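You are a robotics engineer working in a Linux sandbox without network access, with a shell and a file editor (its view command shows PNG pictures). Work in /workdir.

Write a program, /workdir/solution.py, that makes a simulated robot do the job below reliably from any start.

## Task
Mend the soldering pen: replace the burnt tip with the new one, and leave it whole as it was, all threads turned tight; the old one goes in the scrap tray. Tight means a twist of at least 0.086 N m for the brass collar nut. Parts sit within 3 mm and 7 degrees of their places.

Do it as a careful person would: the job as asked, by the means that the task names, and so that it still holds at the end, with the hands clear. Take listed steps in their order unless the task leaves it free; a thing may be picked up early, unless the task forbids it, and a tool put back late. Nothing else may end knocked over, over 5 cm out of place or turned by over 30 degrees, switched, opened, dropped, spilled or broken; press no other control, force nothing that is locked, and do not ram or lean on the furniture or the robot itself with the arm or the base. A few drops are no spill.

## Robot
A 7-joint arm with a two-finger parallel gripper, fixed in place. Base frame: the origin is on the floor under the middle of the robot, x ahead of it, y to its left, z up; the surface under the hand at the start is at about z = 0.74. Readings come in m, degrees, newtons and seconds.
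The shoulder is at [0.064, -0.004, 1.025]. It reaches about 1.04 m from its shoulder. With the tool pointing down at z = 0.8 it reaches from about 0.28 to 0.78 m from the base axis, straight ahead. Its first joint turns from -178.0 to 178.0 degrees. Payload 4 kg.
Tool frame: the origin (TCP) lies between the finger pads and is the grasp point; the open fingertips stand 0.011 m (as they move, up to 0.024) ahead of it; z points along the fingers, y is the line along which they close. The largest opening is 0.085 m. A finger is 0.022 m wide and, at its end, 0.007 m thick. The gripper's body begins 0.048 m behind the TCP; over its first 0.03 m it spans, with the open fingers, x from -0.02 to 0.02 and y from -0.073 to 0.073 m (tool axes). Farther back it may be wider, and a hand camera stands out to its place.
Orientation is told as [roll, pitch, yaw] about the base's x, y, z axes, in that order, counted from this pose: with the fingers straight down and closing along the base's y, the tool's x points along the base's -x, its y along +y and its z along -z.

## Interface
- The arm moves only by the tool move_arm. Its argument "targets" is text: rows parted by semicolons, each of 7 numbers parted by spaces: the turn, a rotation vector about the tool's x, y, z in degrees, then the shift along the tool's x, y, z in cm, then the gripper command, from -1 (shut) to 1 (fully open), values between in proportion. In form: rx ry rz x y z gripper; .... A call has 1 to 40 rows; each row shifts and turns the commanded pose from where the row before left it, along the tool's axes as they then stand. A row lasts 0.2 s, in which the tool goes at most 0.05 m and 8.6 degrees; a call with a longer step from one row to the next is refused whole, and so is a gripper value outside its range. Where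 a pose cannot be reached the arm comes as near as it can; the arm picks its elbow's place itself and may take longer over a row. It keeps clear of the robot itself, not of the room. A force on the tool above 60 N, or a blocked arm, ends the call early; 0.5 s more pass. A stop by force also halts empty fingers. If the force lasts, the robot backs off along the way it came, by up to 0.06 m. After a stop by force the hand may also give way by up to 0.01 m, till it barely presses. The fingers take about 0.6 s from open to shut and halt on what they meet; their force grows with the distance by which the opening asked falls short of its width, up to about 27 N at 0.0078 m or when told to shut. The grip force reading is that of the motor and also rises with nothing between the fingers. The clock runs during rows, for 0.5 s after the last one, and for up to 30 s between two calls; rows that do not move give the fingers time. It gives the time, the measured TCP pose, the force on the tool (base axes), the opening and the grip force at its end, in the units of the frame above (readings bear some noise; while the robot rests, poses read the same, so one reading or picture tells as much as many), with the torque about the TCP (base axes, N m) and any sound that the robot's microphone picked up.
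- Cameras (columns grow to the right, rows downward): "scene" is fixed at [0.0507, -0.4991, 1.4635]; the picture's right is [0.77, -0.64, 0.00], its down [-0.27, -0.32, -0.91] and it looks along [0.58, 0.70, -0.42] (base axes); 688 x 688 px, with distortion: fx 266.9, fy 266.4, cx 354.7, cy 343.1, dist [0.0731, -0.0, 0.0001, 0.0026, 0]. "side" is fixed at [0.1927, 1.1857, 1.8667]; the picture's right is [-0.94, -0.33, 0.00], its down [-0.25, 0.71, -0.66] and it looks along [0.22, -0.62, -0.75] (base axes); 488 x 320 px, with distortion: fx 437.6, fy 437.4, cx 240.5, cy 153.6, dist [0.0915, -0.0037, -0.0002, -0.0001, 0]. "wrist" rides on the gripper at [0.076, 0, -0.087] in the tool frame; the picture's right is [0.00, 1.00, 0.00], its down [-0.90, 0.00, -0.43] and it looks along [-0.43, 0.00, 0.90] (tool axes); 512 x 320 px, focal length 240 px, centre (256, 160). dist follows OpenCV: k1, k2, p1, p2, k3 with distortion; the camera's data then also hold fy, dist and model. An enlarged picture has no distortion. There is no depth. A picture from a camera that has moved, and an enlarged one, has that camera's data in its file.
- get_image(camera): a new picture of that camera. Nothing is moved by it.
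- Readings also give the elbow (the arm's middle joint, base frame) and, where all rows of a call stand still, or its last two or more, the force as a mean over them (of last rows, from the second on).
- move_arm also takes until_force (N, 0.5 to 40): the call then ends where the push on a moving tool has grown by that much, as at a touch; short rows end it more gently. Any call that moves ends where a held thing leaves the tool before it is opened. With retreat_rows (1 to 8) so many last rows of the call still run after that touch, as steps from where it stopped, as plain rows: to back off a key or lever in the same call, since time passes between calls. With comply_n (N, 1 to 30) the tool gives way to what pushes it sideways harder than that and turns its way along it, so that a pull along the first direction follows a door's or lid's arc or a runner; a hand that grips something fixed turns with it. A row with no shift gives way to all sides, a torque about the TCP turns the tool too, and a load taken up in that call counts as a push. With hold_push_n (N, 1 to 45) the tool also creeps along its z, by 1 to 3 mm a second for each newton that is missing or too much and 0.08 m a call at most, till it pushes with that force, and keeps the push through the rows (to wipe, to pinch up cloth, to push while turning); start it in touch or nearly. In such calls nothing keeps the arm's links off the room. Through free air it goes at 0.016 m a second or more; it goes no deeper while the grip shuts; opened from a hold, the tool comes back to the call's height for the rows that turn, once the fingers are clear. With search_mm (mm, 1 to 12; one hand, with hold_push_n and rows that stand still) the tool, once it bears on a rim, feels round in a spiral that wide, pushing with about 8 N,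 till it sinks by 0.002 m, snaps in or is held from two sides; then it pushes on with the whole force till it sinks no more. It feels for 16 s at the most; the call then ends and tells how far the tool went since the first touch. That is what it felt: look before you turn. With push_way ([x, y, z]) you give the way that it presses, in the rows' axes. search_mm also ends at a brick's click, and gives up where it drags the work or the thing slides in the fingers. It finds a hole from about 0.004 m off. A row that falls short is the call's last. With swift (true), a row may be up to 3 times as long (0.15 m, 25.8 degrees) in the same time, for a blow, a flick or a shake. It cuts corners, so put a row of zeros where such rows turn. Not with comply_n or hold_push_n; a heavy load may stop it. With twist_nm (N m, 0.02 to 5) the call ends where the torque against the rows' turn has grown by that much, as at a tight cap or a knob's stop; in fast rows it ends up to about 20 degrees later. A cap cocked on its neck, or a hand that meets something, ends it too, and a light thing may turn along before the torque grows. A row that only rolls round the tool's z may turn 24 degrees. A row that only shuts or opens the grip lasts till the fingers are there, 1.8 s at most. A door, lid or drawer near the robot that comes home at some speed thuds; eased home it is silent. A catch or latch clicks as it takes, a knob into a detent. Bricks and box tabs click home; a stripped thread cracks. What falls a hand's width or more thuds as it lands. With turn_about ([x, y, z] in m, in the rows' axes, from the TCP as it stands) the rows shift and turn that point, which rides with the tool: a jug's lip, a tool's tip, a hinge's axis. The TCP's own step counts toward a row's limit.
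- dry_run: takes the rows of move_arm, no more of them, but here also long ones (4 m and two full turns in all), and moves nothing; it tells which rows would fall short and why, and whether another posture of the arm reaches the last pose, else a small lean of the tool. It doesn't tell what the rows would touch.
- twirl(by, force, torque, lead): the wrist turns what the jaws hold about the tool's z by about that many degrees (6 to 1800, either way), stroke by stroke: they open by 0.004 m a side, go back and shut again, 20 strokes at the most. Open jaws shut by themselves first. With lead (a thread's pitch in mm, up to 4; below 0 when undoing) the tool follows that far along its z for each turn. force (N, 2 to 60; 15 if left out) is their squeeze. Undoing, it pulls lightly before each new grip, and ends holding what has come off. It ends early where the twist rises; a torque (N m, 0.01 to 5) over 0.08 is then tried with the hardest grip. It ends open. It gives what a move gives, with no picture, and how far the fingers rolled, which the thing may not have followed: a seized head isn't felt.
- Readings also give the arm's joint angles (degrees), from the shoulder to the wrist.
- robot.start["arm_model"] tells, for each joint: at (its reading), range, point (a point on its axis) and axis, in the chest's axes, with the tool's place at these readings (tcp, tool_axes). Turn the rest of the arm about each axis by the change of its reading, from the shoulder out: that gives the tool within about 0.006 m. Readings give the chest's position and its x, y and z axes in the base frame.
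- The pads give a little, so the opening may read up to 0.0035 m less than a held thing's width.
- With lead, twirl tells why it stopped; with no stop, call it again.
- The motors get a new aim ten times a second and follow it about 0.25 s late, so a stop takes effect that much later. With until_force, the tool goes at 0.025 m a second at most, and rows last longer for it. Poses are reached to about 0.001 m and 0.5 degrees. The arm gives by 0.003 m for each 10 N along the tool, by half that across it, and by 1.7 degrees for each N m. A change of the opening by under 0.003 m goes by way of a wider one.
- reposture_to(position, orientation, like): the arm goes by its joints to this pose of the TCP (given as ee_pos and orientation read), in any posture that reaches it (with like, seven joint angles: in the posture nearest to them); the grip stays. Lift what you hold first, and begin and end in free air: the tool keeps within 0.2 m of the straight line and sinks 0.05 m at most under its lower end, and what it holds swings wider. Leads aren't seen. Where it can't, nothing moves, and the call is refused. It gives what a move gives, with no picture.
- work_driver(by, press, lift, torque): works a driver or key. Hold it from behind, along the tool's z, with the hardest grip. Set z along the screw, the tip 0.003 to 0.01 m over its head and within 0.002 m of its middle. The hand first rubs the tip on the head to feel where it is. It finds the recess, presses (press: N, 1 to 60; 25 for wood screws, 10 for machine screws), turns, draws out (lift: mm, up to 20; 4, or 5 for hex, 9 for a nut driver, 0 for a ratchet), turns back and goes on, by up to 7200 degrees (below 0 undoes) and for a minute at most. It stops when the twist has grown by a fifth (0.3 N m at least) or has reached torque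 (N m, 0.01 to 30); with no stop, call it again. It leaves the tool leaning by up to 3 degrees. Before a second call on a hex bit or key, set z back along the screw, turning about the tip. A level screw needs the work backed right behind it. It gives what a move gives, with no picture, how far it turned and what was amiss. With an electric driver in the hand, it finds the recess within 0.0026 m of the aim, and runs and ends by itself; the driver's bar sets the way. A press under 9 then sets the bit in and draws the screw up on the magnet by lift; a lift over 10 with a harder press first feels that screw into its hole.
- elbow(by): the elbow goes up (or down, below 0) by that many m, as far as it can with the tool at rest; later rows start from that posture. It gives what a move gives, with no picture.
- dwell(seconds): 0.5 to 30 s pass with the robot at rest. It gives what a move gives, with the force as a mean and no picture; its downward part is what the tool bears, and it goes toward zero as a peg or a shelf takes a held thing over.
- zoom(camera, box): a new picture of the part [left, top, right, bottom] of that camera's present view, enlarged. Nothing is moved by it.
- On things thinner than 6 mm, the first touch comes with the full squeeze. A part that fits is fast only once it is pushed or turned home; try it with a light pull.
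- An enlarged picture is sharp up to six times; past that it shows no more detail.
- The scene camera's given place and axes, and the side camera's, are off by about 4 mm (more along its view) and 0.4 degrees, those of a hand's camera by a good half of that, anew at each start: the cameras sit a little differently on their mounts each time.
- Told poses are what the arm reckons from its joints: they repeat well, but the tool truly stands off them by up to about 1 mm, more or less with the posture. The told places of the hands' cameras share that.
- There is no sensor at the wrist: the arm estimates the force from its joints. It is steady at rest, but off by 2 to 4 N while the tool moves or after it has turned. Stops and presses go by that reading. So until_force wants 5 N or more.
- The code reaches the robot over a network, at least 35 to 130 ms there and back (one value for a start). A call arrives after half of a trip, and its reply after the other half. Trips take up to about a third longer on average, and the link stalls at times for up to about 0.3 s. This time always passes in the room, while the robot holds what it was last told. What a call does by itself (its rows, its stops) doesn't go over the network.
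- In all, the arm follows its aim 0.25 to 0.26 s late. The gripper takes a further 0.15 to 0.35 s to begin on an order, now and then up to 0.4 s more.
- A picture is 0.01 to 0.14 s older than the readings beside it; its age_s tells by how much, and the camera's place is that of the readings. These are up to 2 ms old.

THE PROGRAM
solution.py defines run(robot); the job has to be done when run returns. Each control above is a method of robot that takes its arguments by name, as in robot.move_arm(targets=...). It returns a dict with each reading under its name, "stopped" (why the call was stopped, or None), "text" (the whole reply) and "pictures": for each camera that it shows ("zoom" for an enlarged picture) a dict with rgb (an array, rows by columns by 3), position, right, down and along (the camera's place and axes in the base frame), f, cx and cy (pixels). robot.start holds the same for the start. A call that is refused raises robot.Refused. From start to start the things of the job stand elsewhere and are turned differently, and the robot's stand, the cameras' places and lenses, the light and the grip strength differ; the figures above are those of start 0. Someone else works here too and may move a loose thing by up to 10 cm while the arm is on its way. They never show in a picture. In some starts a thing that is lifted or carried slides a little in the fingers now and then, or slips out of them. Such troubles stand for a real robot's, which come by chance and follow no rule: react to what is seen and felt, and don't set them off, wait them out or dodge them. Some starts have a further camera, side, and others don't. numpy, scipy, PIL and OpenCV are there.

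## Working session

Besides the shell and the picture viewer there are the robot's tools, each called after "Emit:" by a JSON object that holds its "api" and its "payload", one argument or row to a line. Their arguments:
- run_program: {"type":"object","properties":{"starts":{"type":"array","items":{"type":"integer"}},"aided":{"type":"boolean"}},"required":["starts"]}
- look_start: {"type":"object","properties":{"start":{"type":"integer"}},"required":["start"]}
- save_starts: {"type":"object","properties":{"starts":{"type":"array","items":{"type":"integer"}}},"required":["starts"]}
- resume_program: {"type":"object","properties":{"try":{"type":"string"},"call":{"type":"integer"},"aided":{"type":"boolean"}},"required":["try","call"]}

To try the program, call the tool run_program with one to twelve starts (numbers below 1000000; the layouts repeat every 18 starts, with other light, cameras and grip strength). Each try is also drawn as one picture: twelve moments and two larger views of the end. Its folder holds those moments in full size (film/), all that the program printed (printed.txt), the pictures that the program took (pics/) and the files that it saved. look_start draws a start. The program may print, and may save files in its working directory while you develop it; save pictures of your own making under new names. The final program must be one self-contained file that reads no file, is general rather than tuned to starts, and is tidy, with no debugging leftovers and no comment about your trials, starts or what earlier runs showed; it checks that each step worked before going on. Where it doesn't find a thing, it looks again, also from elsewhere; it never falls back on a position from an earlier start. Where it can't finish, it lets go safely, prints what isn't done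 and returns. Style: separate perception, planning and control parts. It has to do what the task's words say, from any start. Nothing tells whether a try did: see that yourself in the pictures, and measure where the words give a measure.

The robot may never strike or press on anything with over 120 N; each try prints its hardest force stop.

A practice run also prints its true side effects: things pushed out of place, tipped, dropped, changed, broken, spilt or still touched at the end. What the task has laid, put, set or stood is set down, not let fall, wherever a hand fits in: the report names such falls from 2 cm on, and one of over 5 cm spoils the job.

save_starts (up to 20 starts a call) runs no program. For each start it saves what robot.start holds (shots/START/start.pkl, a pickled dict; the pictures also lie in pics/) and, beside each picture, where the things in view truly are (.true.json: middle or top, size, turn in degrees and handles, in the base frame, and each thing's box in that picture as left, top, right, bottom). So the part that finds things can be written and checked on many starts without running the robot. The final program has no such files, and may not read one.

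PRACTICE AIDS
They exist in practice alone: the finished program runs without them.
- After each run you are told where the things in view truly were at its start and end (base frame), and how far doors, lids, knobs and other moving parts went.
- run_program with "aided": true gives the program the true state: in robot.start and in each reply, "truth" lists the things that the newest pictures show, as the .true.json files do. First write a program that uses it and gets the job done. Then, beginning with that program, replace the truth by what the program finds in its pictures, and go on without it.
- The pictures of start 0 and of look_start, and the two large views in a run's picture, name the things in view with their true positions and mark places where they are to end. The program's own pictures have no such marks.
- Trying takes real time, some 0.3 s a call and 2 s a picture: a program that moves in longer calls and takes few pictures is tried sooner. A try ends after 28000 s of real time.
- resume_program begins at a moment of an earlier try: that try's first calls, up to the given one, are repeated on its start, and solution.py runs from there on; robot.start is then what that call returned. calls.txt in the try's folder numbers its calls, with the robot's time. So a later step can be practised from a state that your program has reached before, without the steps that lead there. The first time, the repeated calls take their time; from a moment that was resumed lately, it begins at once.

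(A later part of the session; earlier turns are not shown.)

Emit:
{"api": "run_program", "payload": {
  "starts": [0,1,5,6,7,8],
  "aided": true
}}

```text
start 0: the program ran to its end; ended at 447 s after 280 calls; force stops 0; side effects: none; picture: runs/012_start0/film.png
truly, at the start (base frame, m): new tip middle [0.461, 0.588, 0.772], turned -84.0 degrees; steel barrel middle [0.5, 0.45, 0.902], turned -90.0 degrees; brass collar nut middle [0.5, 0.45, 0.875], turned -90.0 degrees; scrap top [0.395, 0.442, 0.744], turned -178.0 degrees; yellow patch plug middle [0.335, 0.124, 0.746], turned 0.0 degrees; blue patch plug middle [0.382, 0.134, 0.746], turned 0.0 degrees; red patch plug middle [0.476, 0.137, 0.746], turned 0.0 degrees; scrap tray middle [0.395, 0.442, 0.749], turned -178.0 degrees
truly, at the end (base frame, m): new tip middle [0.5, 0.45, 0.922], turned -98.0 degrees; steel barrel middle [0.5, 0.45, 0.902], turned -88.0 degrees; brass collar nut middle [0.5, 0.45, 0.875], turned 57.0 degrees; burnt tip middle [0.391, 0.439, 0.748], turned -68.0 degrees; scrap top [0.395, 0.444, 0.744], turned -178.0 degrees; scrap tray middle [0.395, 0.444, 0.749], turned -178.0 degrees; blue patch plug middle [0.382, 0.134, 0.746], turned 0.0 degrees; red patch plug middle [0.476, 0.137, 0.746], turned 0.0 degrees; yellow patch plug middle [0.335, 0.124, 0.746], turned 0.0 degrees; wooden tip rest middle [0.531, 0.595, 0.751], turned -85.0 degrees
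end t 447.1 calls 280

start 1: the program ran to its end; ended at 163 s after 94 calls; force stops 0; side effects: none; picture: runs/012_start1/film.png
truly, at the start (base frame, m): new tip middle [0.308, 0.626, 0.772], turned -100.0 degrees; steel barrel middle [0.45, 0.45, 0.902], turned -90.0 degrees; brass collar nut middle [0.45, 0.45, 0.875], turned -90.0 degrees; scrap top [0.416, 0.284, 0.744], turned -115.0 degrees; yellow patch plug middle [0.285, 0.124, 0.746], turned 0.0 degrees; blue patch plug middle [0.332, 0.134, 0.746], turned 0.0 degrees; scrap tray middle [0.416, 0.284, 0.749], turned -115.0 degrees
truly, at the end (base frame, m): new tip middle [0.308, 0.626, 0.772], turned -100.0 degrees; steel barrel middle [0.45, 0.45, 0.902], turned -106.0 degrees; brass collar nut middle [0.45, 0.45, 0.881], turned 119.0 degrees; burnt tip middle [0.45, 0.45, 0.922], turned -100.0 degrees; scrap top [0.416, 0.284, 0.744], turned -115.0 degrees; scrap tray middle [0.416, 0.284, 0.749], turned -115.0 degrees; blue patch plug middle [0.332, 0.134, 0.746], turned 0.0 degrees; red patch plug middle [0.426, 0.137, 0.746], turned 0.0 degrees; yellow patch plug middle [0.285, 0.124, 0.746], turned 0.0 degrees; wooden tip rest middle [0.377, 0.613, 0.751], turned -100.0 degrees; tip leaflet middle [0.711, 0.438, 0.873], turned -93.0 degrees
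Could not take off the barrel: the barrel does not sit straight in the fingers.
Not done: take off the barrel; put the burnt tip in the scrap tray; fit the new tip; put the barrel back; tighten the collar nut
end t 162.6 calls 94

start 5: the program ran to its end; ended at 406 s after 270 calls; force stops 0; side effects: none; picture: runs/012_start5/film.png
truly, at the start (base frame, m): new tip middle [0.34, 0.476, 0.772], turned -119.0 degrees; steel barrel middle [0.45, 0.3, 0.902], turned -90.0 degrees; brass collar nut middle [0.45, 0.3, 0.875], turned -90.0 degrees; burnt tip middle [0.45, 0.3, 0.922], turned -90.0 degrees; scrap top [0.396, 0.116, 0.744], turned -57.0 degrees; wooden tip rest middle [0.401, 0.442, 0.751], turned -119.0 degrees
truly, at the end (base frame, m): new tip middle [0.45, 0.3, 0.922], turned -124.0 degrees; steel barrel middle [0.45, 0.3, 0.902], turned -86.0 degrees; brass collar nut middle [0.45, 0.3, 0.875], turned 70.0 degrees; burnt tip middle [0.385, 0.12, 0.748], turned -112.0 degrees; scrap top [0.396, 0.116, 0.744], turned -57.0 degrees; scrap tray middle [0.396, 0.116, 0.749], turned -57.0 degrees; wooden tip rest middle [0.401, 0.442, 0.751], turned -119.0 degrees; blue patch plug middle [0.332, -0.016, 0.746], turned 0.0 degrees; red patch plug middle [0.426, -0.013, 0.746], turned 0.0 degrees
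end t 406.3 calls 270

start 6: the program ran to its end; ended at 416 s after 257 calls; force stops 0; side effects: none; picture: runs/012_start6/film.png
truly, at the start (base frame, m): new tip middle [0.465, 0.458, 0.772], turned -71.0 degrees; steel barrel middle [0.6, 0.4, 0.902], turned -90.0 degrees; brass collar nut middle [0.6, 0.4, 0.875], turned -90.0 degrees; scrap top [0.582, 0.227, 0.744], turned -71.0 degrees; yellow patch plug middle [0.435, 0.074, 0.746], turned 0.0 degrees; blue patch plug middle [0.482, 0.084, 0.746], turned 0.0 degrees; scrap tray middle [0.582, 0.227, 0.749], turned -71.0 degrees
truly, at the end (base frame, m): new tip middle [0.601, 0.4, 0.922], turned -81.0 degrees; steel barrel middle [0.601, 0.4, 0.902], turned -73.0 degrees; brass collar nut middle [0.6, 0.4, 0.875], turned 114.0 degrees; burnt tip middle [0.575, 0.236, 0.748], turned -113.0 degrees; scrap top [0.583, 0.229, 0.744], turned -71.0 degrees; scrap tray middle [0.583, 0.229, 0.749], turned -71.0 degrees; wooden tip rest middle [0.531, 0.481, 0.751], turned -71.0 degrees; blue patch plug middle [0.482, 0.084, 0.746], turned 0.0 degrees; yellow patch plug middle [0.435, 0.074, 0.746], turned 0.0 degrees; red patch plug middle [0.576, 0.087, 0.746], turned 0.0 degrees
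end t 416.4 calls 257

start 7: the program ran to its end; ended at 167 s after 93 calls; force stops 0; side effects: none; picture: runs/012_start7/film.png
truly, at the start (base frame, m): new tip middle [0.452, 0.327, 0.772], turned -87.0 degrees; steel barrel middle [0.55, 0.25, 0.902], turned -90.0 degrees; brass collar nut middle [0.55, 0.25, 0.875], turned -90.0 degrees; scrap top [0.535, 0.078, 0.744], turned -97.0 degrees
truly, at the end (base frame, m): new tip middle [0.452, 0.327, 0.772], turned -87.0 degrees; steel barrel middle [0.55, 0.25, 0.902], turned -92.0 degrees; brass collar nut middle [0.55, 0.25, 0.881], turned 79.0 degrees; scrap top [0.535, 0.078, 0.744], turned -97.0 degrees; wooden tip rest middle [0.522, 0.331, 0.751], turned -87.0 degrees; scrap tray middle [0.535, 0.078, 0.749], turned -97.0 degrees; tip leaflet middle [0.766, 0.213, 0.873], turned -86.0 degrees; blue patch plug middle [0.432, -0.066, 0.746], turned 0.0 degrees
Could not take off the barrel: the part slipped out of the fingers.
Not done: take off the barrel; put the burnt tip in the scrap tray; fit the new tip; put the barrel back; tighten the collar nut
end t 166.7 calls 93

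start 8: the program ran to its end; ended at 416 s after 271 calls; force stops 0; side effects: none; picture: runs/012_start8/film.png
truly, at the start (base frame, m): new tip middle [0.38, 0.578, 0.772], turned -111.0 degrees; steel barrel middle [0.5, 0.4, 0.902], turned -90.0 degrees; brass collar nut middle [0.5, 0.4, 0.875], turned -90.0 degrees; scrap top [0.494, 0.228, 0.744], turned -75.0 degrees
truly, at the end (base frame, m): new tip middle [0.5, 0.4, 0.922], turned -121.0 degrees; steel barrel middle [0.5, 0.4, 0.902], turned -91.0 degrees; brass collar nut middle [0.5, 0.4, 0.875], turned 73.0 degrees; burnt tip middle [0.489, 0.223, 0.748], turned 74.0 degrees; scrap top [0.494, 0.227, 0.744], turned -75.0 degrees; scrap tray middle [0.494, 0.227, 0.749], turned -75.0 degrees; blue patch plug middle [0.382, 0.084, 0.746], turned 0.0 degrees; wooden tip rest middle [0.445, 0.552, 0.751], turned -111.0 degrees; red patch plug middle [0.476, 0.087, 0.746], turned 0.0 degrees; yellow patch plug middle [0.335, 0.074, 0.746], turned 0.0 degrees
end t 416.2 calls 271
```

```bash
cd /workdir && tail -n 32 runs/012_start1/log.txt | cut -c1-330; echo; tail -n 32 runs/012_start7/log.txt | cut -c1-330
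```

```text
76 move 136.2 [0.4487, 0.4508, 0.9] [0.3, -0.1, 169.2] F [0.5, 5.5, 0.3] 0.13 w 0.034 0.1 [68, -52, -29]    
77 move 137.0 [0.4504, 0.4495, 0.9004] [0.3, -0.1, 169.3] F [0.1, 5.7, 0.9] 0.16 w 0.034 0.2 [68, -52, -29]    
78 move 138.2 [0.4503, 0.4496, 0.9005] [0.2, -0.2, 169.3] F [0.2, 5.9, 0.7] 0.14 w 0.022 40.8 [68, -52, -29]     | nut ([0.45, 0.45, 0.881], -63.0, 0)
79 move 141.2 [0.4502, 0.45, 0.9012] [0.2, 0.2, 7.5] F [-3.7, 1.9, -1.1] 0.02 w 0.022 40.9 [-72, 58, 106]     | nut ([0.45, 0.45, 0.882], 136.0, 0)
## nut_lifts_freely 
80 move 142.8 [0.4497, 0.4499, 0.906] [0.2, 0.1, 7.3] F [0.4, -0.5, -1.0] -0.2 w 0.022 40.8 [-72, 57, 106] 6    | nut ([0.45, 0.45, 0.887], 135.0, 0)
81 move 144.1 [0.4498, 0.45, 0.901] [0.1, 0.1, 7.3] F [0.6, 0.6, 0.0] -0.05 w 0.022 40.5 [-71, 58, 106]     | nut ([0.45, 0.45, 0.881], 136.0, 0)
82 move 145.3 [0.4498, 0.45, 0.901] [0.1, 0.1, 7.2] F [0.3, -0.3, 0.9] -0.06 w 0.034 0.1 [-71, 58, 106]     | nut ([0.45, 0.45, 0.881], 135.0, 0)
83 move 146.3 [0.4497, 0.4496, 0.9603] [0.1, 0.2, 7.2] F [3.3, -0.6, -1.4] -0.2 w 0.034 0.1 [-73, 56, 109]    
84 elbo 149.2 [0.4498, 0.45, 0.9606] [0.1, 0.1, 7.3] F [2.3, -0.4, -1.7] -0.24 w 0.034 0.1 [-12, 8, 133]   {'out of reach, approached as far as the arm can': 'row 1'} 
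## take_off_barrel 
85 move 150.0 [0.4502, 0.4497, 1.0001] [0.1, 0.1, 7.3] F [1.5, -1.0, -1.1] -0.15 w 0.034 0.1 [-13, 8, 134]    
## search room for the barrel [0.4496 0.4503 0.8998] 
86 get_image  
## parking_in <<run_path>.View object at 0x7fdc0f393c50> 
   > choose_parking [0.3596 0.4953 0.7398]
87 move 151.1 [0.4498, 0.45, 0.96] [0.1, 0.1, 7.2] F [2.0, -1.3, -0.8] 0.19 w 0.034 0.0 [-13, 9, 133]    
## grasp barrel [0.4496 0.4503 0.8758] 
88 move 152.2 [0.4496, 0.4498, 0.9349] [0.1, 0.1, 7.3] F [1.5, -0.5, -0.9] -0.15 w 0.034 0.0 [-11, 8, 133]    
89 move 153.9 [0.4499, 0.4501, 0.9145] [0.1, 0.1, 6.7] F [0.3, -1.0, 1.6] 0.09 w 0.034 0.0 [-11, 8, 132] 12   
90 move 155.1 [0.4499, 0.45, 0.9143] [0.0, 0.1, 6.7] F [0.6, -1.0, 1.7] 0.1 w 0.0112 40.5 [-11, 8, 132]    
91 move 158.4 [0.4497, 0.451, 1.0195] [-0.2, -0.1, 6.8] F [0.2, -0.6, 0.0] -0.1 w 0.0056 38.7 [-12, 9, 133]     | bar ([0.45, 0.451, 0.968], -105.0, 1) | nut ([0.45, 0.451, 0.942], 118.0, 1) | old ([0.451, 0.451, 0.99], -94.0, 0)
## barrel_clear_height 
## hang barrel 
92 zoom [163, 156, 344, 269] 
   > measure_hang ((0.030323009730914625), (0.22760785084928026))
!! hang Setback('the barrel does not sit straight in the fingers')
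!! barrel_clear_height Setback('the barrel does not sit straight in the fingers')
!! take_off_barrel Setback('the barrel does not sit straight in the fingers')
## withdraw 
93 move 159.8 [0.4498, 0.4508, 1.0195] [-0.3, -0.1, 6.8] F [0.4, -1.1, 1.0] -0.02 w 0.034 0.0 [-12, 9, 133]     | bar ([0.45, 0.45, 0.902], -106.0, 0) | nut ([0.45, 0.45, 0.881], 119.0, 0) | old ([0.45, 0.45, 0.922], -100.0, 1)
94 move 162.6 [0.3589, 0.3609, 1.1001] [-0.2, -0.1, 6.8] F [-0.4, -0.1, -0.7] -0.07 w 0.034 0.0 [-14, 5, 132]    

70 move 128.8 [0.5512, 0.2493, 0.901] [0.1, 0.0, -13.1] F [0.8, 1.0, -0.7] -0.05 w 0.0343 0.1 [-74, 58, 102]    
71 move 131.9 [0.5506, 0.25, 0.9009] [-0.1, 0.0, 152.3] F [-0.4, -0.1, 2.0] -0.21 w 0.0343 0.1 [67, -48, -20]    
72 move 132.6 [0.5508, 0.2497, 0.9009] [0.0, 0.0, 151.9] F [0.3, 0.2, 2.4] -0.24 w 0.0343 0.1 [67, -48, -20]    
73 move 133.9 [0.5508, 0.2496, 0.9009] [0.0, 0.0, 151.9] F [0.3, 0.0, 2.5] -0.22 w 0.0221 22.0 [67, -48, -20]    
74 move 136.9 [0.5498, 0.2498, 0.9013] [-0.1, 0.1, -13.2] F [-3.2, 3.9, -1.9] -0.01 w 0.0221 21.4 [-75, 58, 102]     | nut ([0.55, 0.25, 0.881], -106.0, 0)
75 move 139.2 [0.5498, 0.2497, 0.9014] [0.0, 0.2, -12.9] F [1.1, 0.7, 0.0] -0.05 w 0.0341 0.0 [-75, 58, 102]     | nut ([0.55, 0.25, 0.881], -105.0, 0)
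76 move 142.3 [0.5505, 0.25, 0.9018] [0.0, 0.0, 152.0] F [-1.2, 0.0, 1.8] -0.2 w 0.0341 0.0 [67, -48, -20]    
77 move 143.1 [0.5506, 0.2491, 0.9003] [0.0, 0.0, 152.2] F [-1.0, -0.3, 2.0] -0.23 w 0.0341 0.1 [67, -48, -20]    
78 move 144.3 [0.5508, 0.2493, 0.9003] [0.0, 0.0, 152.2] F [-0.6, 0.8, 2.3] -0.22 w 0.0216 21.6 [67, -48, -20]    
79 move 147.1 [0.5507, 0.249, 0.9021] [-0.1, 0.2, -13.4] F [-2.2, 2.6, -0.2] 0.12 w 0.0211 21.6 [-75, 58, 102]     | bar ([0.551, 0.25, 0.902], -66.0, 0) | nut ([0.551, 0.249, 0.884], 93.0, 0) | old ([0.55, 0.25, 0.922], -90.0, 1)
## nut_lifts_freely 
80 move 148.7 [0.5509, 0.249, 0.906] [-0.3, 0.3, -13.5] F [-1.5, 2.4, -1.2] -0.16 w 0.0211 22.1 [-75, 57, 102] 6    | nut ([0.551, 0.249, 0.888], 92.0, 1)
81 move 149.9 [0.5506, 0.249, 0.902] [-0.3, 0.3, -13.6] F [-1.3, 2.5, 1.4] -0.04 w 0.0211 21.3 [-74, 57, 102]     | bar ([0.551, 0.25, 0.902], -64.0, 0) | nut ([0.551, 0.249, 0.884], 92.0, 1)
82 move 151.0 [0.5511, 0.2492, 0.9009] [-0.3, 0.3, -13.6] F [0.9, 0.1, 0.9] -0.06 w 0.0343 0.0 [-74, 57, 102]     | bar ([0.55, 0.25, 0.902], -64.0, 0) | nut ([0.55, 0.25, 0.881], 95.0, 0)
83 move 152.0 [0.55, 0.2489, 0.9604] [-0.1, 0.1, -13.6] F [0.7, -1.4, -0.3] -0.27 w 0.0343 0.0 [-77, 54, 104]    
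84 elbo 154.7 [0.551, 0.2492, 0.9603] [-0.1, 0.1, -13.7] F [1.4, -2.1, -1.0] -0.06 w 0.0343 0.1 [-20, 13, 131]   {'out of reach, approached as far as the arm can': 'row 1'} 
## take_off_barrel 
85 move 155.4 [0.5501, 0.2491, 1.0005] [-0.1, 0.1, -13.7] F [1.0, 0.0, -1.4] -0.06 w 0.0343 0.1 [-20, 12, 131]    
## search room for the barrel [0.5504 0.2496 0.8998] 
86 get_image  
## parking_in <<run_path>.View object at 0x7f5deb17fc50> 
   > choose_parking [0.4604 0.2046 0.7398]
87 move 156.3 [0.5504, 0.2491, 0.9618] [-0.1, 0.1, -13.7] F [0.7, 0.4, -0.8] -0.17 w 0.0343 0.0 [-20, 13, 130]    
## grasp barrel [0.5504 0.2496 0.8758] 
88 move 157.2 [0.551, 0.2493, 0.9326] [-0.2, 0.2, -13.7] F [1.0, -0.2, 0.6] -0.06 w 0.0343 0.1 [-20, 14, 130]    
89 move 158.6 [0.5497, 0.2497, 0.9139] [-0.2, 0.2, -13.7] F [0.2, 0.0, -0.3] -0.13 w 0.0343 0.0 [-20, 14, 129] 12   
90 move 160.1 [0.5497, 0.2497, 0.9142] [-0.2, -0.3, -13.7] F [1.3, -0.8, 0.1] -0.09 w 0.0113 22.1 [-20, 14, 129]    
91 move 162.4 [0.5509, 0.25, 0.9781] [0.4, -0.4, -13.7] F [0.1, -1.0, -0.7] 0.0 w 0.0 16.3 [-21, 13, 130]  stopped in row 9: the held thing left the tool; the commande   | bar ([0.55, 0.25, 0.902], -92.0, 0) | nut ([0.55, 0.25, 0.881], 79.0, 0) | old ([0.55, 0.25, 0.923], -99.0, 0)
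!! take_off_barrel Slipped('the part slipped out of the fingers')
## withdraw 
92 move 163.8 [0.5509, 0.25, 0.9771] [0.4, -0.4, -13.7] F [-0.1, -0.9, -0.4] -0.07 w 0.0341 0.1 [-21, 13, 130]    
93 move 166.7 [0.4403, 0.1999, 1.099] [0.0, 0.1, -13.7] F [0.3, -0.8, 0.5] -0.1 w 0.0341 0.0 [-25, 7, 132]    
```

View /workdir/runs/012_start0/film.png

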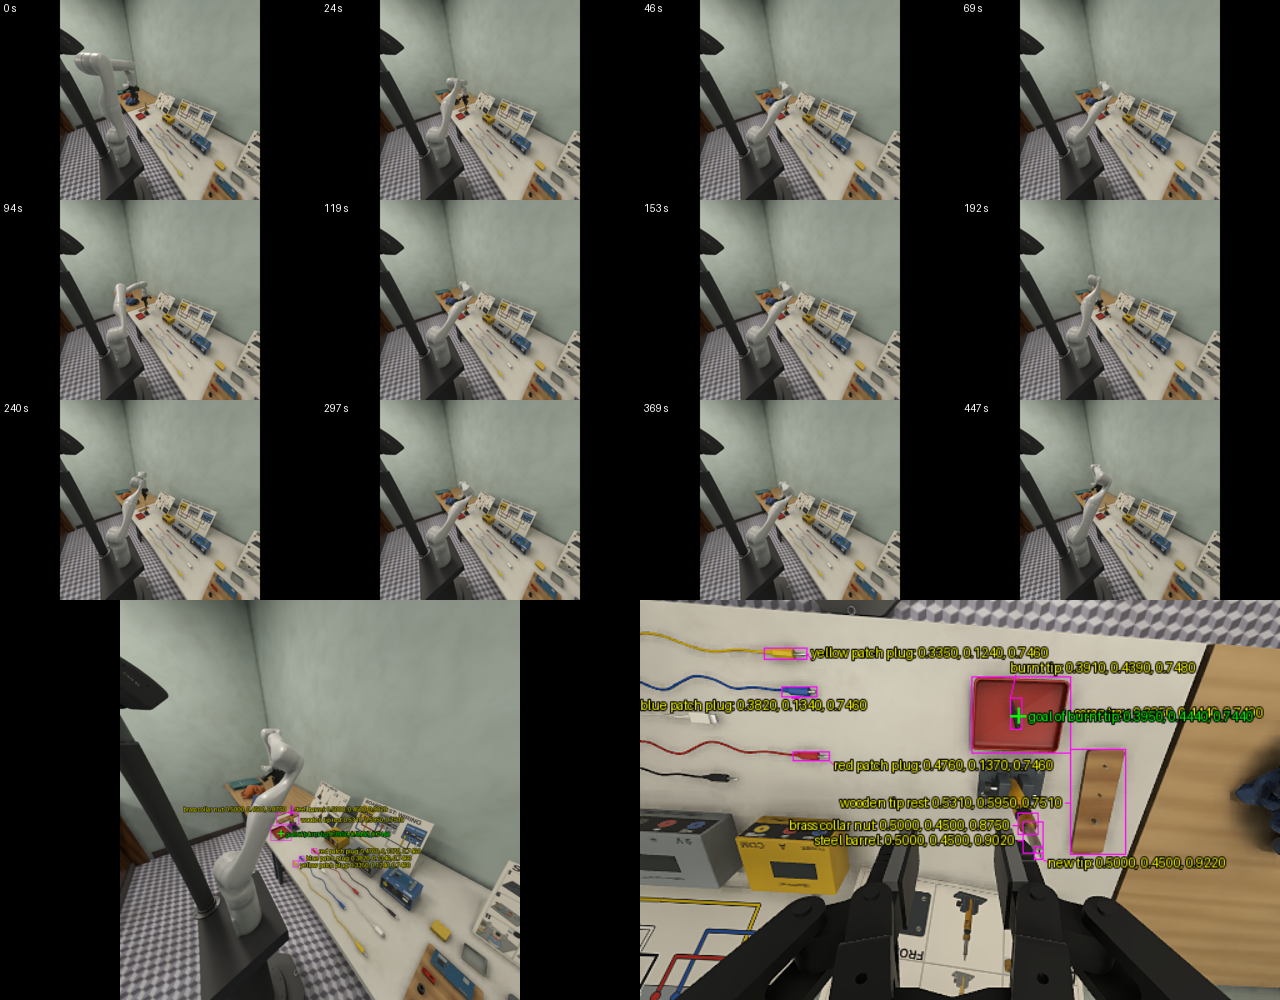

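```bash
cd /workdir && cat > solution.py <<'EOF'
def run(robot):
    for i in range(22):
        r=robot.move_arm(targets="0 0 0 0 0 -0.3 -1")
        T={t['name']:(t['centre'][2],t['yaw']) for t in r.get('truth',[]) if t['name'] in('steel barrel','brass collar nut','burnt tip')}
        print(r['t'],r['ee_pos'][2],r['ft_force'],r['grip_width'],r['grip_force'],list(T.values()),r['stopped'])
EOF
sed -n 85,93p runs/012_start7/calls.txt | cut -c1-200
```

```text
85 155.4 s move_arm
86 155.5 s get_image
87 156.3 s move_arm
88 157.2 s move_arm
89 158.6 s move_arm
90 160.1 s move_arm
91 162.4 s move_arm
92 163.8 s move_arm
93 166.7 s move_arm
```

Emit:
{"api": "resume_program", "payload": {
  "try": "012_start7",
  "call": 90,
  "aided": true
}}

```text
start 7: the program ran to its end; ended at 179 s after 22 calls; force stops 0; side effects: it barrel is still touched; picture: runs/013_start7/film.png
truly, at the start (base frame, m): new tip middle [0.452, 0.327, 0.772], turned -87.0 degrees; steel barrel middle [0.55, 0.25, 0.902], turned -90.0 degrees; brass collar nut middle [0.55, 0.25, 0.875], turned -90.0 degrees; scrap top [0.535, 0.078, 0.744], turned -97.0 degrees
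truly, at the end (base frame, m): new tip middle [0.452, 0.327, 0.772], turned -87.0 degrees; steel barrel middle [0.55, 0.25, 0.958], turned -79.0 degrees; brass collar nut middle [0.55, 0.25, 0.932], turned 93.0 degrees; burnt tip middle [0.55, 0.25, 0.922], turned -87.0 degrees; scrap top [0.535, 0.078, 0.744], turned -97.0 degrees; wooden tip rest middle [0.522, 0.331, 0.751], turned -87.0 degrees; tip leaflet middle [0.766, 0.213, 0.873], turned -86.0 degrees; scrap tray middle [0.535, 0.078, 0.749], turned -97.0 degrees; red patch plug middle [0.526, -0.063, 0.746], turned 0.0 degrees; blue patch plug middle [0.432, -0.066, 0.746], turned 0.0 degrees; yellow patch plug middle [0.385, -0.076, 0.746], turned 0.0 degrees
160.8 0.918 [1.0, -0.2, -0.2] 0.0113 21.6 [(0.905, -64.0), (0.881, 95.0)] None
161.6 0.9201 [1.2, -0.2, -0.4] 0.0113 22.0 [(0.908, -64.0), (0.881, 95.0)] None
163.1 0.9238 [1.6, 0.6, 0.8] 0.0108 22.3 [(0.902, -79.0), (0.881, 93.0)] None
163.8 0.9264 [1.8, 0.5, 0.0] 0.0108 21.5 [(0.904, -79.0), (0.881, 93.0)] None
165.4 0.9297 [2.7, 0.7, -0.9] 0.0108 22.0 [(0.907, -79.0), (0.881, 93.0)] None
166.1 0.9324 [2.3, 0.5, -0.8] 0.0108 21.4 [(0.91, -79.0), (0.884, 93.0)] None
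166.9 0.9357 [1.6, 0.8, -0.2] 0.0108 21.0 [(0.913, -79.0), (0.887, 93.0)] None
167.7 0.9392 [1.8, 0.4, -1.2] 0.0108 21.9 [(0.917, -79.0), (0.891, 93.0)] None
168.5 0.9413 [2.4, 0.7, -1.6] 0.0108 21.2 [(0.919, -79.0), (0.893, 93.0)] None
169.2 0.9449 [2.3, 0.0, -2.5] 0.0108 21.4 [(0.923, -79.0), (0.897, 93.0)] None
170.0 0.9471 [2.3, -0.5, -2.0] 0.0108 22.5 [(0.925, -79.0), (0.899, 93.0)] None
170.8 0.9501 [1.3, -0.6, -2.1] 0.0108 22.1 [(0.928, -79.0), (0.902, 93.0)] None
171.5 0.9535 [0.9, 0.1, -2.2] 0.0108 21.5 [(0.931, -79.0), (0.905, 93.0)] None
172.3 0.957 [1.2, -0.2, -1.8] 0.0108 22.6 [(0.935, -79.0), (0.909, 93.0)] None
173.1 0.9591 [1.2, -0.9, -1.4] 0.0108 22.0 [(0.937, -79.0), (0.911, 93.0)] None
173.8 0.9628 [1.7, 0.0, -2.0] 0.0108 21.8 [(0.941, -79.0), (0.914, 93.0)] None
174.6 0.9659 [1.4, -0.3, -1.2] 0.0108 22.1 [(0.944, -79.0), (0.918, 93.0)] None
175.3 0.9682 [1.5, -0.1, -1.6] 0.0108 21.9 [(0.946, -79.0), (0.92, 93.0)] None
176.3 0.9717 [1.2, 0.6, -2.0] 0.0108 22.2 [(0.949, -79.0), (0.923, 93.0)] None
177.0 0.9746 [0.5, 0.6, -1.9] 0.0108 22.1 [(0.952, -79.0), (0.926, 93.0)] None
177.8 0.9775 [0.3, 0.0, -1.7] 0.0108 21.8 [(0.955, -79.0), (0.929, 93.0)] None
178.6 0.9803 [-0.2, 0.1, -1.7] 0.0108 21.6 [(0.958, -79.0), (0.932, 93.0)] None
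```

```bash
cd /workdir && sed -n '/## take_off_barrel/,/## tighten_nut/p' runs/012_start0/log.txt | cut -c1-260
```

```text
## take_off_barrel 
85 move 158.8 [0.5002, 0.4494, 0.9986] [0.1, -0.1, 4.3] F [0.5, -0.2, 0.9] -0.03 w 0.0343 0.1 [-24, 18, 131]    
## search room for the barrel [0.5004 0.4503 0.8999] 
86 get_image  
## parking_in <<run_path>.View object at 0x7f4328203c50> 
   > choose_parking [0.5004 0.3363 0.7399]
87 move 160.5 [0.5011, 0.4502, 0.9611] [0.1, -0.2, 4.3] F [0.2, 0.4, -0.7] -0.11 w 0.0343 0.1 [-24, 18, 130]    
## grasp barrel [0.5004 0.4503 0.8759] 
88 move 161.5 [0.4995, 0.4501, 0.9343] [0.0, -0.2, 4.3] F [0.6, 0.6, -0.8] -0.09 w 0.0343 0.0 [-24, 19, 129]    
89 move 162.9 [0.5006, 0.4506, 0.9143] [-0.3, 0.2, 3.8] F [1.1, -3.6, -1.2] 0.0 w 0.0343 0.2 [-23, 19, 129] 12   
90 move 164.1 [0.5005, 0.4506, 0.9139] [-0.3, 0.2, 3.8] F [-0.5, -2.8, 0.1] -0.02 w 0.0111 26.5 [-23, 19, 128]     | old ([0.5, 0.45, 0.923], -90.0, 1)
91 move 168.3 [0.5018, 0.4499, 1.0196] [-0.3, 0.2, 3.8] F [-0.8, -2.2, 1.0] -0.06 w 0.0111 27.3 [-24, 18, 132]     | bar ([0.501, 0.45, 0.99], -87.0, 2) | nut ([0.499, 0.449, 0.964], 76.0, 2) | old ([0.5, 0.45, 0.922], -84.0, 1)
## barrel_clear_height 
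## hang barrel 
92 zoom [162, 152, 343, 265]  | nut ([0.5, 0.449, 0.964], 76.0, 2)
   > measure_hang ((0.05482217435739571), (0.8428096744514989))
## park_barrel 
   > clear_yaw -24.09520183309546
93 move 171.3 [0.5007, 0.3355, 0.8791] [0.0, 0.1, -24.3] F [-0.8, -0.8, -0.6] -0.04 w 0.0111 26.5 [-18, 14, 108]     | bar ([0.5, 0.335, 0.849], -115.0, 2) | nut ([0.499, 0.336, 0.823], 48.0, 2)
## hang barrel 
94 zoom [162, 152, 343, 265]  | nut ([0.498, 0.336, 0.823], 48.0, 2)
   > measure_hang ((0.05479826217814965), (0.8120432511743251))
95 move 172.6 [0.5, 0.3361, 0.8215] [0.0, 0.1, -24.2] F [0.3, -2.5, -0.4] -0.09 w 0.0111 27.2 [-18, 16, 107]     | bar ([0.499, 0.336, 0.792], -115.0, 2) | nut ([0.498, 0.336, 0.766], 48.0, 2)
## hang barrel 
96 zoom [162, 152, 343, 265]  | bar ([0.499, 0.336, 0.791], -115.0, 2) | nut ([0.497, 0.336, 0.765], 48.0, 2)
   > measure_hang ((0.05480004740508567), (0.7979973251105505))
## lower_onto [0.5004 0.3363 0.7399] 0.05480004740508567 
97 move 175.7 [0.5006, 0.3358, 0.7958] [0.0, 0.1, -24.3] F [-3.5, 3.0, 1.0] 0.02 w 0.0111 27.2 [-17, 16, 106] 6 stopped in row 11: the force on the tool changed by as much    | bar ([0.5, 0.336, 0.766], -115.0, 2) | nut ([0.499, 0.336, 0.746], 48.0, 0)
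## let_go barrel [0.5004 0.3363 0.7399] 
98 move 176.9 [0.5006, 0.3359, 0.7958] [0.0, 0.1, -24.3] F [-3.5, 2.8, -0.4] 0.02 w 0.0343 0.2 [-17, 16, 106]     | bar ([0.499, 0.336, 0.766], -115.0, 0)
99 move 178.1 [0.5005, 0.3351, 0.8262] [0.0, 0.1, -24.3] F [1.5, 1.7, -1.8] 0.07 w 0.0343 0.1 [-18, 16, 107]    
## scrap_old_tip 
100 move 181.3 [0.5002, 0.4504, 0.9697] [-0.1, 0.3, 4.1] F [-0.8, 0.4, -0.9] 0.13 w 0.0343 0.0 [-26, 20, 130]    
## grasp burnt tip [0.5004 0.4503 0.8999] 
101 move 182.4 [0.5007, 0.4497, 0.9455] [-0.1, 0.3, 4.1] F [0.6, 2.4, 0.8] 0.03 w 0.0343 0.1 [-26, 20, 129]    
102 move 183.8 [0.5006, 0.4508, 0.9265] [-0.1, -0.4, 4.1] F [-0.8, -0.2, 0.0] 0.1 w 0.0343 0.1 [-25, 20, 128] 12   
103 move 185.1 [0.5006, 0.4504, 0.9264] [-0.1, -0.4, 4.1] F [-0.9, -0.9, 0.5] 0.09 w 0.0081 27.2 [-25, 20, 128]     | old ([0.5, 0.45, 0.922], -91.0, 0)
104 move 187.3 [0.5002, 0.4505, 0.9709] [-0.1, -0.4, 4.1] F [-2.2, -0.3, -1.0] -0.05 w 0.0081 26.4 [-26, 20, 129]     | old ([0.5, 0.45, 0.967], -91.0, 0)
## hang burnt tip 
105 zoom [162, 151, 343, 265] 
   > measure_hang ((0.026694445652261277), (0.6613377145033653))
106 move 189.9 [0.3943, 0.4434, 0.9993] [-0.2, -0.2, 10.3] F [-2.6, -0.9, 0.6] 0.07 w 0.0081 26.6 [-27, 17, 126]     | old ([0.394, 0.443, 0.996], -85.0, 0)
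## search scrap tray [0.5004 0.4503 0.8999] 
107 get_image   | old ([0.394, 0.443, 0.995], -85.0, 0)
   > find_board Board(centre=([0.3947, 0.4438, 0.7579]), angle=92, score=(0.9591034989075324))
   > clear_yaw 10.349365520589949
108 move 192.3 [0.4103, 0.4471, 0.874] [-0.2, -0.3, 10.3] F [-0.5, -1.1, -0.4] 0.03 w 0.0081 27.3 [-26, 21, 124]     | old ([0.41, 0.447, 0.87], -85.0, 0)
## hang burnt tip 
109 zoom [162, 151, 343, 265]  | old ([0.41, 0.446, 0.87], -85.0, 0)
   > measure_hang ((0.02670197630924735), (0.685717308182938))
110 move 193.9 [0.4015, 0.4453, 0.7891] [0.0, -20.0, 10.3] F [-2.3, -2.1, -0.7] 0.19 w 0.0081 27.0 [-8, 42, 95]     | old ([0.402, 0.446, 0.785], -85.0, 20)
111 move 196.3 [0.4011, 0.4447, 0.7706] [0.0, -20.0, 10.3] F [1.2, 1.1, 1.8] -0.07 w 0.0081 26.7 [-6, 43, 93] 6 stopped in row 8: the force on the tool changed by as much a   | old ([0.402, 0.445, 0.767], -85.0, 20) | tray ([0.395, 0.443, 0.749], -178.0, 0)
112 move 197.6 [0.4012, 0.4447, 0.7706] [0.0, -20.0, 10.3] F [0.8, 1.9, 0.9] -0.09 w 0.02 0.0 [-6, 43, 93]     | old ([0.391, 0.439, 0.748], -68.0, 90) | tray ([0.395, 0.444, 0.749], -178.0, 0)
113 move 199.4 [0.3937, 0.4445, 0.9102] [0.0, -0.3, 10.6] F [0.8, 2.7, -0.3] 0.04 w 0.02 0.1 [-28, 21, 123]    
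114 get_image  
   > find_board Board(centre=([0.3945, 0.4445, 0.7579]), angle=92, score=(0.9594215588384049))
   > burnt_tip_in_tray True
## fit_new_tip 
115 move 200.6 [0.3941, 0.4442, 0.9102] [-0.1, -0.3, 10.6] F [0.7, 3.9, 0.2] 0.0 w 0.034 0.1 [-28, 21, 123]    
116 move 203.2 [0.4301, 0.5392, 1.0002] [-0.1, -0.1, 13.4] F [1.9, 1.8, 0.5] -0.02 w 0.034 0.0 [-27, 23, 131]    
## search new tip [0.5298 0.5962 0.7499] 
117 get_image  
## new_tip_in <<run_path>.View object at 0x7f4313cde710> 
   > find_board Board(centre=([0.53  , 0.5954, 0.7499]), angle=6, score=(0.9121135884823822))
118 zoom [241, 111, 326, 164] 
   > locate_upright (([0.4618, 0.589 , 0.7499]), (0.6441214960302477))
## pinpoint new tip [0.4618 0.589  0.7499] 
   > clear_yaw 13.90318864071972
119 move 206.1 [0.4661, 0.5699, 0.8501] [0.0, -0.2, 14.0] F [-1.5, 1.6, 1.9] -0.06 w 0.034 0.1 [-25, 24, 133]    
120 zoom [212, 115, 346, 198] 
   > locate_upright (([0.4614, 0.5885, 0.7499]), (0.737346749493294))
121 move 207.2 [0.461, 0.5884, 0.8299] [0.0, -0.2, 14.0] F [0.0, 3.0, 0.5] -0.09 w 0.034 0.1 [-25, 24, 133]    
122 zoom [196, 133, 310, 204] 
   > locate_upright (([0.4615, 0.5885, 0.7499]), (0.7161317689803178))
## grasp new tip [0.4615 0.5885 0.7499] 
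123 move 208.4 [0.4617, 0.5888, 0.7962] [0.0, -0.2, 14.0] F [-0.3, 1.2, 0.6] -0.03 w 0.034 0.0 [-24, 24, 132]    
124 move 209.9 [0.4618, 0.5887, 0.7757] [0.0, -0.2, 14.0] F [0.3, 1.4, 0.1] -0.07 w 0.034 0.0 [-24, 24, 132] 12   
125 move 211.3 [0.4612, 0.5892, 0.7765] [-0.1, 0.0, 13.9] F [0.9, -0.2, 0.3] -0.04 w 0.0081 27.4 [-24, 24, 132]     | new ([0.461, 0.589, 0.773], -86.0, 0) | rest ([0.531, 0.595, 0.751], -85.0, 0)
126 move 213.2 [0.4612, 0.589, 0.8115] [-0.1, 0.0, 13.9] F [1.7, 0.5, 0.3] -0.12 w 0.0081 26.7 [-24, 24, 133]     | new ([0.461, 0.589, 0.808], -86.0, 0)
## hang new tip 
127 zoom [162, 152, 343, 265] 
   > measure_hang ((0.025534707671978515), (0.5388388488224105))
128 move 216.5 [0.5007, 0.4506, 0.9873] [0.1, 0.1, 3.9] F [1.1, -0.2, 0.0] -0.22 w 0.0076 27.0 [-26, 19, 130]     | new ([0.5, 0.451, 0.984], -99.0, 0)
## recheck_seat [([(3.8, -24.0, '|'), (3.8, 0.0, '')], 0.0)] 
129 zoom [209, 113, 297, 168]  | new ([0.5, 0.45, 0.982], -99.0, 0)
   > locate_upright (([0.4999, 0.4504, 0.8999]), (0.9989319524109866))
## hang new tip 
130 zoom [162, 152, 343, 265]  | new ([0.5, 0.45, 0.981], -99.0, 0)
   > measure_hang ((0.02558530566514182), (0.5060339797326848))
131 move 218.2 [0.5004, 0.4511, 0.9469] [-0.1, 0.3, 3.9] F [2.3, -0.2, 1.3] -0.01 w 0.0076 27.0 [-26, 20, 129]     | new ([0.5, 0.451, 0.944], -99.0, 0)
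## slide_on new tip 0.0 
## hang new tip 
132 zoom [162, 152, 343, 265] 
   > measure_hang ((0.025584564352522238), (0.46447382573224116))
133 move 219.4 [0.4995, 0.4503, 0.9495] [-0.1, -0.3, 4.0] F [0.2, 0.4, 0.1] -0.09 w 0.0076 26.3 [-25, 20, 129]     | new ([0.499, 0.45, 0.946], -99.0, 0)
134 move 221.7 [0.5005, 0.4505, 0.9252] [-0.1, -0.2, 3.9] F [1.4, 0.1, 0.2] 0.12 w 0.0076 27.0 [-25, 20, 128] 6 stopped in row 7: the force on the tool changed by as much a   | new ([0.5, 0.45, 0.922], -99.0, 0)
## hang new tip 
135 zoom [162, 151, 343, 265] 
   > measure_hang ((0.02551735617407323), (0.41629477121026237))
## let_go new tip [0.5002 0.4503 0.8999] 
136 move 223.2 [0.5004, 0.4505, 0.9252] [-0.1, -0.2, 4.0] F [1.2, 0.5, 0.6] 0.13 w 0.034 0.0 [-25, 20, 128]    
137 move 224.6 [0.5001, 0.4505, 0.9804] [-0.1, -0.2, 4.0] F [1.5, -0.9, -0.1] 0.1 w 0.034 0.0 [-26, 20, 130]    
138 zoom [196, 132, 310, 203] 
   > locate_upright (([0.5004, 0.4511, 0.8999]), (0.7349001433960024))
## put_on_barrel 
## pinpoint barrel [0.5004 0.3363 0.7399] 
   > clear_yaw -24.09520183309546
139 move 227.9 [0.4921, 0.3186, 0.8461] [-0.2, 0.2, -23.9] F [0.8, 0.5, -0.9] 0.03 w 0.034 0.2 [-21, 17, 106]    
140 zoom [213, 114, 345, 197] 
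   > locate_upright (([0.4998, 0.3367, 0.7399]), (0.9265654748837691))
141 move 228.9 [0.5003, 0.3367, 0.8264] [-0.3, 0.2, -24.0] F [-0.3, -0.1, -1.3] -0.03 w 0.034 0.1 [-20, 18, 106]    
142 zoom [197, 131, 309, 201] 
   > locate_upright (([0.4997, 0.3365, 0.7399]), (0.8857986109154707))
## grasp barrel [0.4997 0.3365 0.7399] 
143 move 230.0 [0.4987, 0.337, 0.7982] [-0.1, 0.1, -24.0] F [0.8, -0.5, -1.2] 0.0 w 0.034 0.1 [-19, 18, 106]    
144 move 231.4 [0.5002, 0.3367, 0.7778] [-0.1, 0.1, -23.9] F [1.7, -0.1, 0.7] 0.06 w 0.034 0.0 [-18, 18, 105] 12   
145 move 232.8 [0.5005, 0.337, 0.7785] [0.2, 0.1, -23.9] F [1.3, -0.1, -0.8] 0.02 w 0.0111 27.0 [-18, 18, 105]     | bar ([0.5, 0.337, 0.766], -115.0, 0) | nut ([0.499, 0.337, 0.746], 48.0, 0)
146 move 234.4 [0.4998, 0.337, 0.8084] [0.2, 0.1, -23.9] F [0.1, -0.2, 0.7] -0.01 w 0.0111 26.9 [-19, 18, 106]     | bar ([0.5, 0.337, 0.796], -115.0, 0) | nut ([0.499, 0.337, 0.77], 48.0, 0)
## barrel_clear_height 
## hang barrel 
147 zoom [162, 152, 343, 265] 
   > measure_hang ((0.03858943797110201), (0.9336868188703271))
148 move 237.8 [0.4779, 0.4294, 1.0193] [0.2, 0.2, 4.1] F [0.5, -1.8, -0.4] 0.13 w 0.0111 27.4 [-28, 20, 128]     | bar ([0.478, 0.429, 1.006], -87.0, 0) | nut ([0.478, 0.429, 0.98], 76.0, 0)
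## barrel_clear_height 
## hang barrel 
149 zoom [162, 152, 343, 265] 
   > measure_hang ((0.038592292817199246), (0.9324514531252386))
150 move 239.2 [0.5003, 0.4503, 1.0196] [0.1, 0.2, 4.0] F [-0.7, 0.2, 0.7] 0.19 w 0.0111 27.1 [-27, 21, 131]     | bar ([0.5, 0.45, 1.007], -87.0, 0) | nut ([0.5, 0.45, 0.981], 76.0, 0)
## recheck_seat [([(3.8, -24.0, '|'), (3.8, 0.0, '')], 0.0), ([(4.0, 0.0, 'o|'), (4.0, 24.1, 'o'), (2.8, 25.2, 'o|'), (2.75, 32.9, 'o|'), (0.72, 45.1, 'o')], 0.0)] 
151 zoom [211, 103, 296, 156] 
   > locate_upright (([0.5005, 0.4508, 0.8999]), (0.9566213966537257))
## slide_on barrel -0.024 
## hang barrel 
152 zoom [162, 152, 343, 265]  | nut ([0.5, 0.45, 0.98], 76.0, 0)
   > measure_hang ((0.03859028246519331), (0.9357137769675329))
153 move 240.5 [0.5002, 0.4498, 1.0187] [0.2, 0.2, 4.0] F [-0.3, -0.6, 1.3] 0.12 w 0.0111 27.2 [-27, 21, 130]     | bar ([0.5, 0.45, 1.006], -88.0, 0)
154 move 247.1 [0.5007, 0.4503, 0.9147] [0.2, 0.2, 4.0] F [-1.0, 1.6, -1.4] 0.06 w 0.0111 26.9 [-27, 22, 127] 6 stopped in row 28: the force on the tool changed by as much    | bar ([0.5, 0.45, 0.902], -88.0, 0) | nut ([0.5, 0.45, 0.881], 76.0, 0)
## hang barrel 
155 zoom [162, 152, 343, 265] 
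   > measure_hang ((0.03880764395496951), (0.6529766861681373))
## let_go barrel [0.5003 0.4506 0.8999] 
156 move 248.6 [0.5007, 0.4504, 0.9147] [0.2, 0.2, 4.0] F [-0.7, 1.1, -2.5] 0.07 w 0.0343 0.1 [-27, 22, 127]    
157 move 250.2 [0.4998, 0.4512, 0.9857] [0.2, 0.2, 4.0] F [0.4, 1.0, -3.7] 0.0 w 0.0343 0.1 [-28, 21, 129]    
## tighten_nut 
```

```bash
cd /workdir && for s in 5 6 8; do echo == $s; grep -E "measure_hang|!!" runs/012_start$s/log.txt | sed -E 's/.*\(\((0\.[0-9]{4})[0-9]*\), \((0\.[0-9]{2}).*/\1 \2/' | tr '\n' ';'; echo; done; grep -n -i -B3 -A22 "barrel" aided1.py | sed -n 1,140p
```

```text
== 5
0.0397 0.88;0.0397 0.89;0.0397 0.90;0.0257 0.61;0.0257 0.63;0.0263 0.57;0.0263 0.62;0.0262 0.62;0.0262 0.55;0.0384 0.91;0.0384 0.90;0.0384 0.88;0.0382 0.67;
== 6
0.0396 0.85;0.0396 0.89;0.0396 0.88;0.0258 0.62;0.0259 0.61;0.0255 0.48;0.0256 0.49;0.0255 0.44;0.0255 0.47;0.0370 0.92;0.0370 0.92;0.0370 0.90;0.0371 0.57;
== 8
0.0384 0.90;0.0384 0.90;0.0383 0.89;0.0254 0.58;0.0252 0.62;0.0261 0.42;0.0261 0.45;0.0551 0.42;0.0261 0.46;0.0261 0.48;0.0387 0.90;0.0388 0.89;0.0388 0.90;0.0387 0.63;
8-def proj(c,p):
9-    d=np.array(p)-c['position']; z=d@c['along']
10-    return c['cx']+c['f']*(d@c['right'])/z, c['cy']+c['f']*(d@c['down'])/z
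11:NAMES={'new tip':'new','burnt tip':'old','steel barrel':'bar','brass collar nut':'nut','wooden tip rest':'rest','scrap tray':'tray'}
12-class Lost(Exception): pass
13-class A:
14-    def __init__(s,robot):
15-        s.rb=robot; s.r=robot.start; s.g=1; s.T={}; s.pics=[]
16-        s.p,s.R=pose(s.r); s.truth(s.r)
17-    def truth(s,r):
18-        out=''
19-        for t in r.get('truth',[]):
20-            n=NAMES.get(t['name'])
21-            if n:
22-                v=(t['centre'],t['yaw'],t['tilt'])
23-                if s.T.get(n)!=v: out+=f' | {n} {v}'
24-                s.T[n]=v
25-        return out
26-    def show(s,tag):
27-        r=s.r
28-        extra={k:v for k,v in r.items() if k not in ('t','ee_pos','orientation','ft_force','ft_torque','grip_width','grip_force','joint angles','stopped','text','pictures','truth','elbow','chest position','chest axes','mean force',"joints allow a turn about the tool's z of") and not k.startswith('stopped')}
29-        print(tag,r['t'],r['ee_pos'],r['orientation'],'F',r['ft_force'],r['ft_torque'][2],'w',r['grip_width'],r['grip_force'],[round(j) for j in r['joint angles']],(r['stopped'] or '')[:70],extra or '',s.truth(r))
30-    def rows(s,tag,rows,**kw):
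31-        s.r=s.rb.move_arm(targets='; '.join(' '.join(f'{v:.4f}' for v in r) for r in rows),**kw); s.show(tag)
32-    def go(s,p=None,R=None,w=None,step=0.04,deg=8,fix=0,**kw):
33-        p=s.p if p is None else np.array(p,float); R=s.R if R is None else R
```

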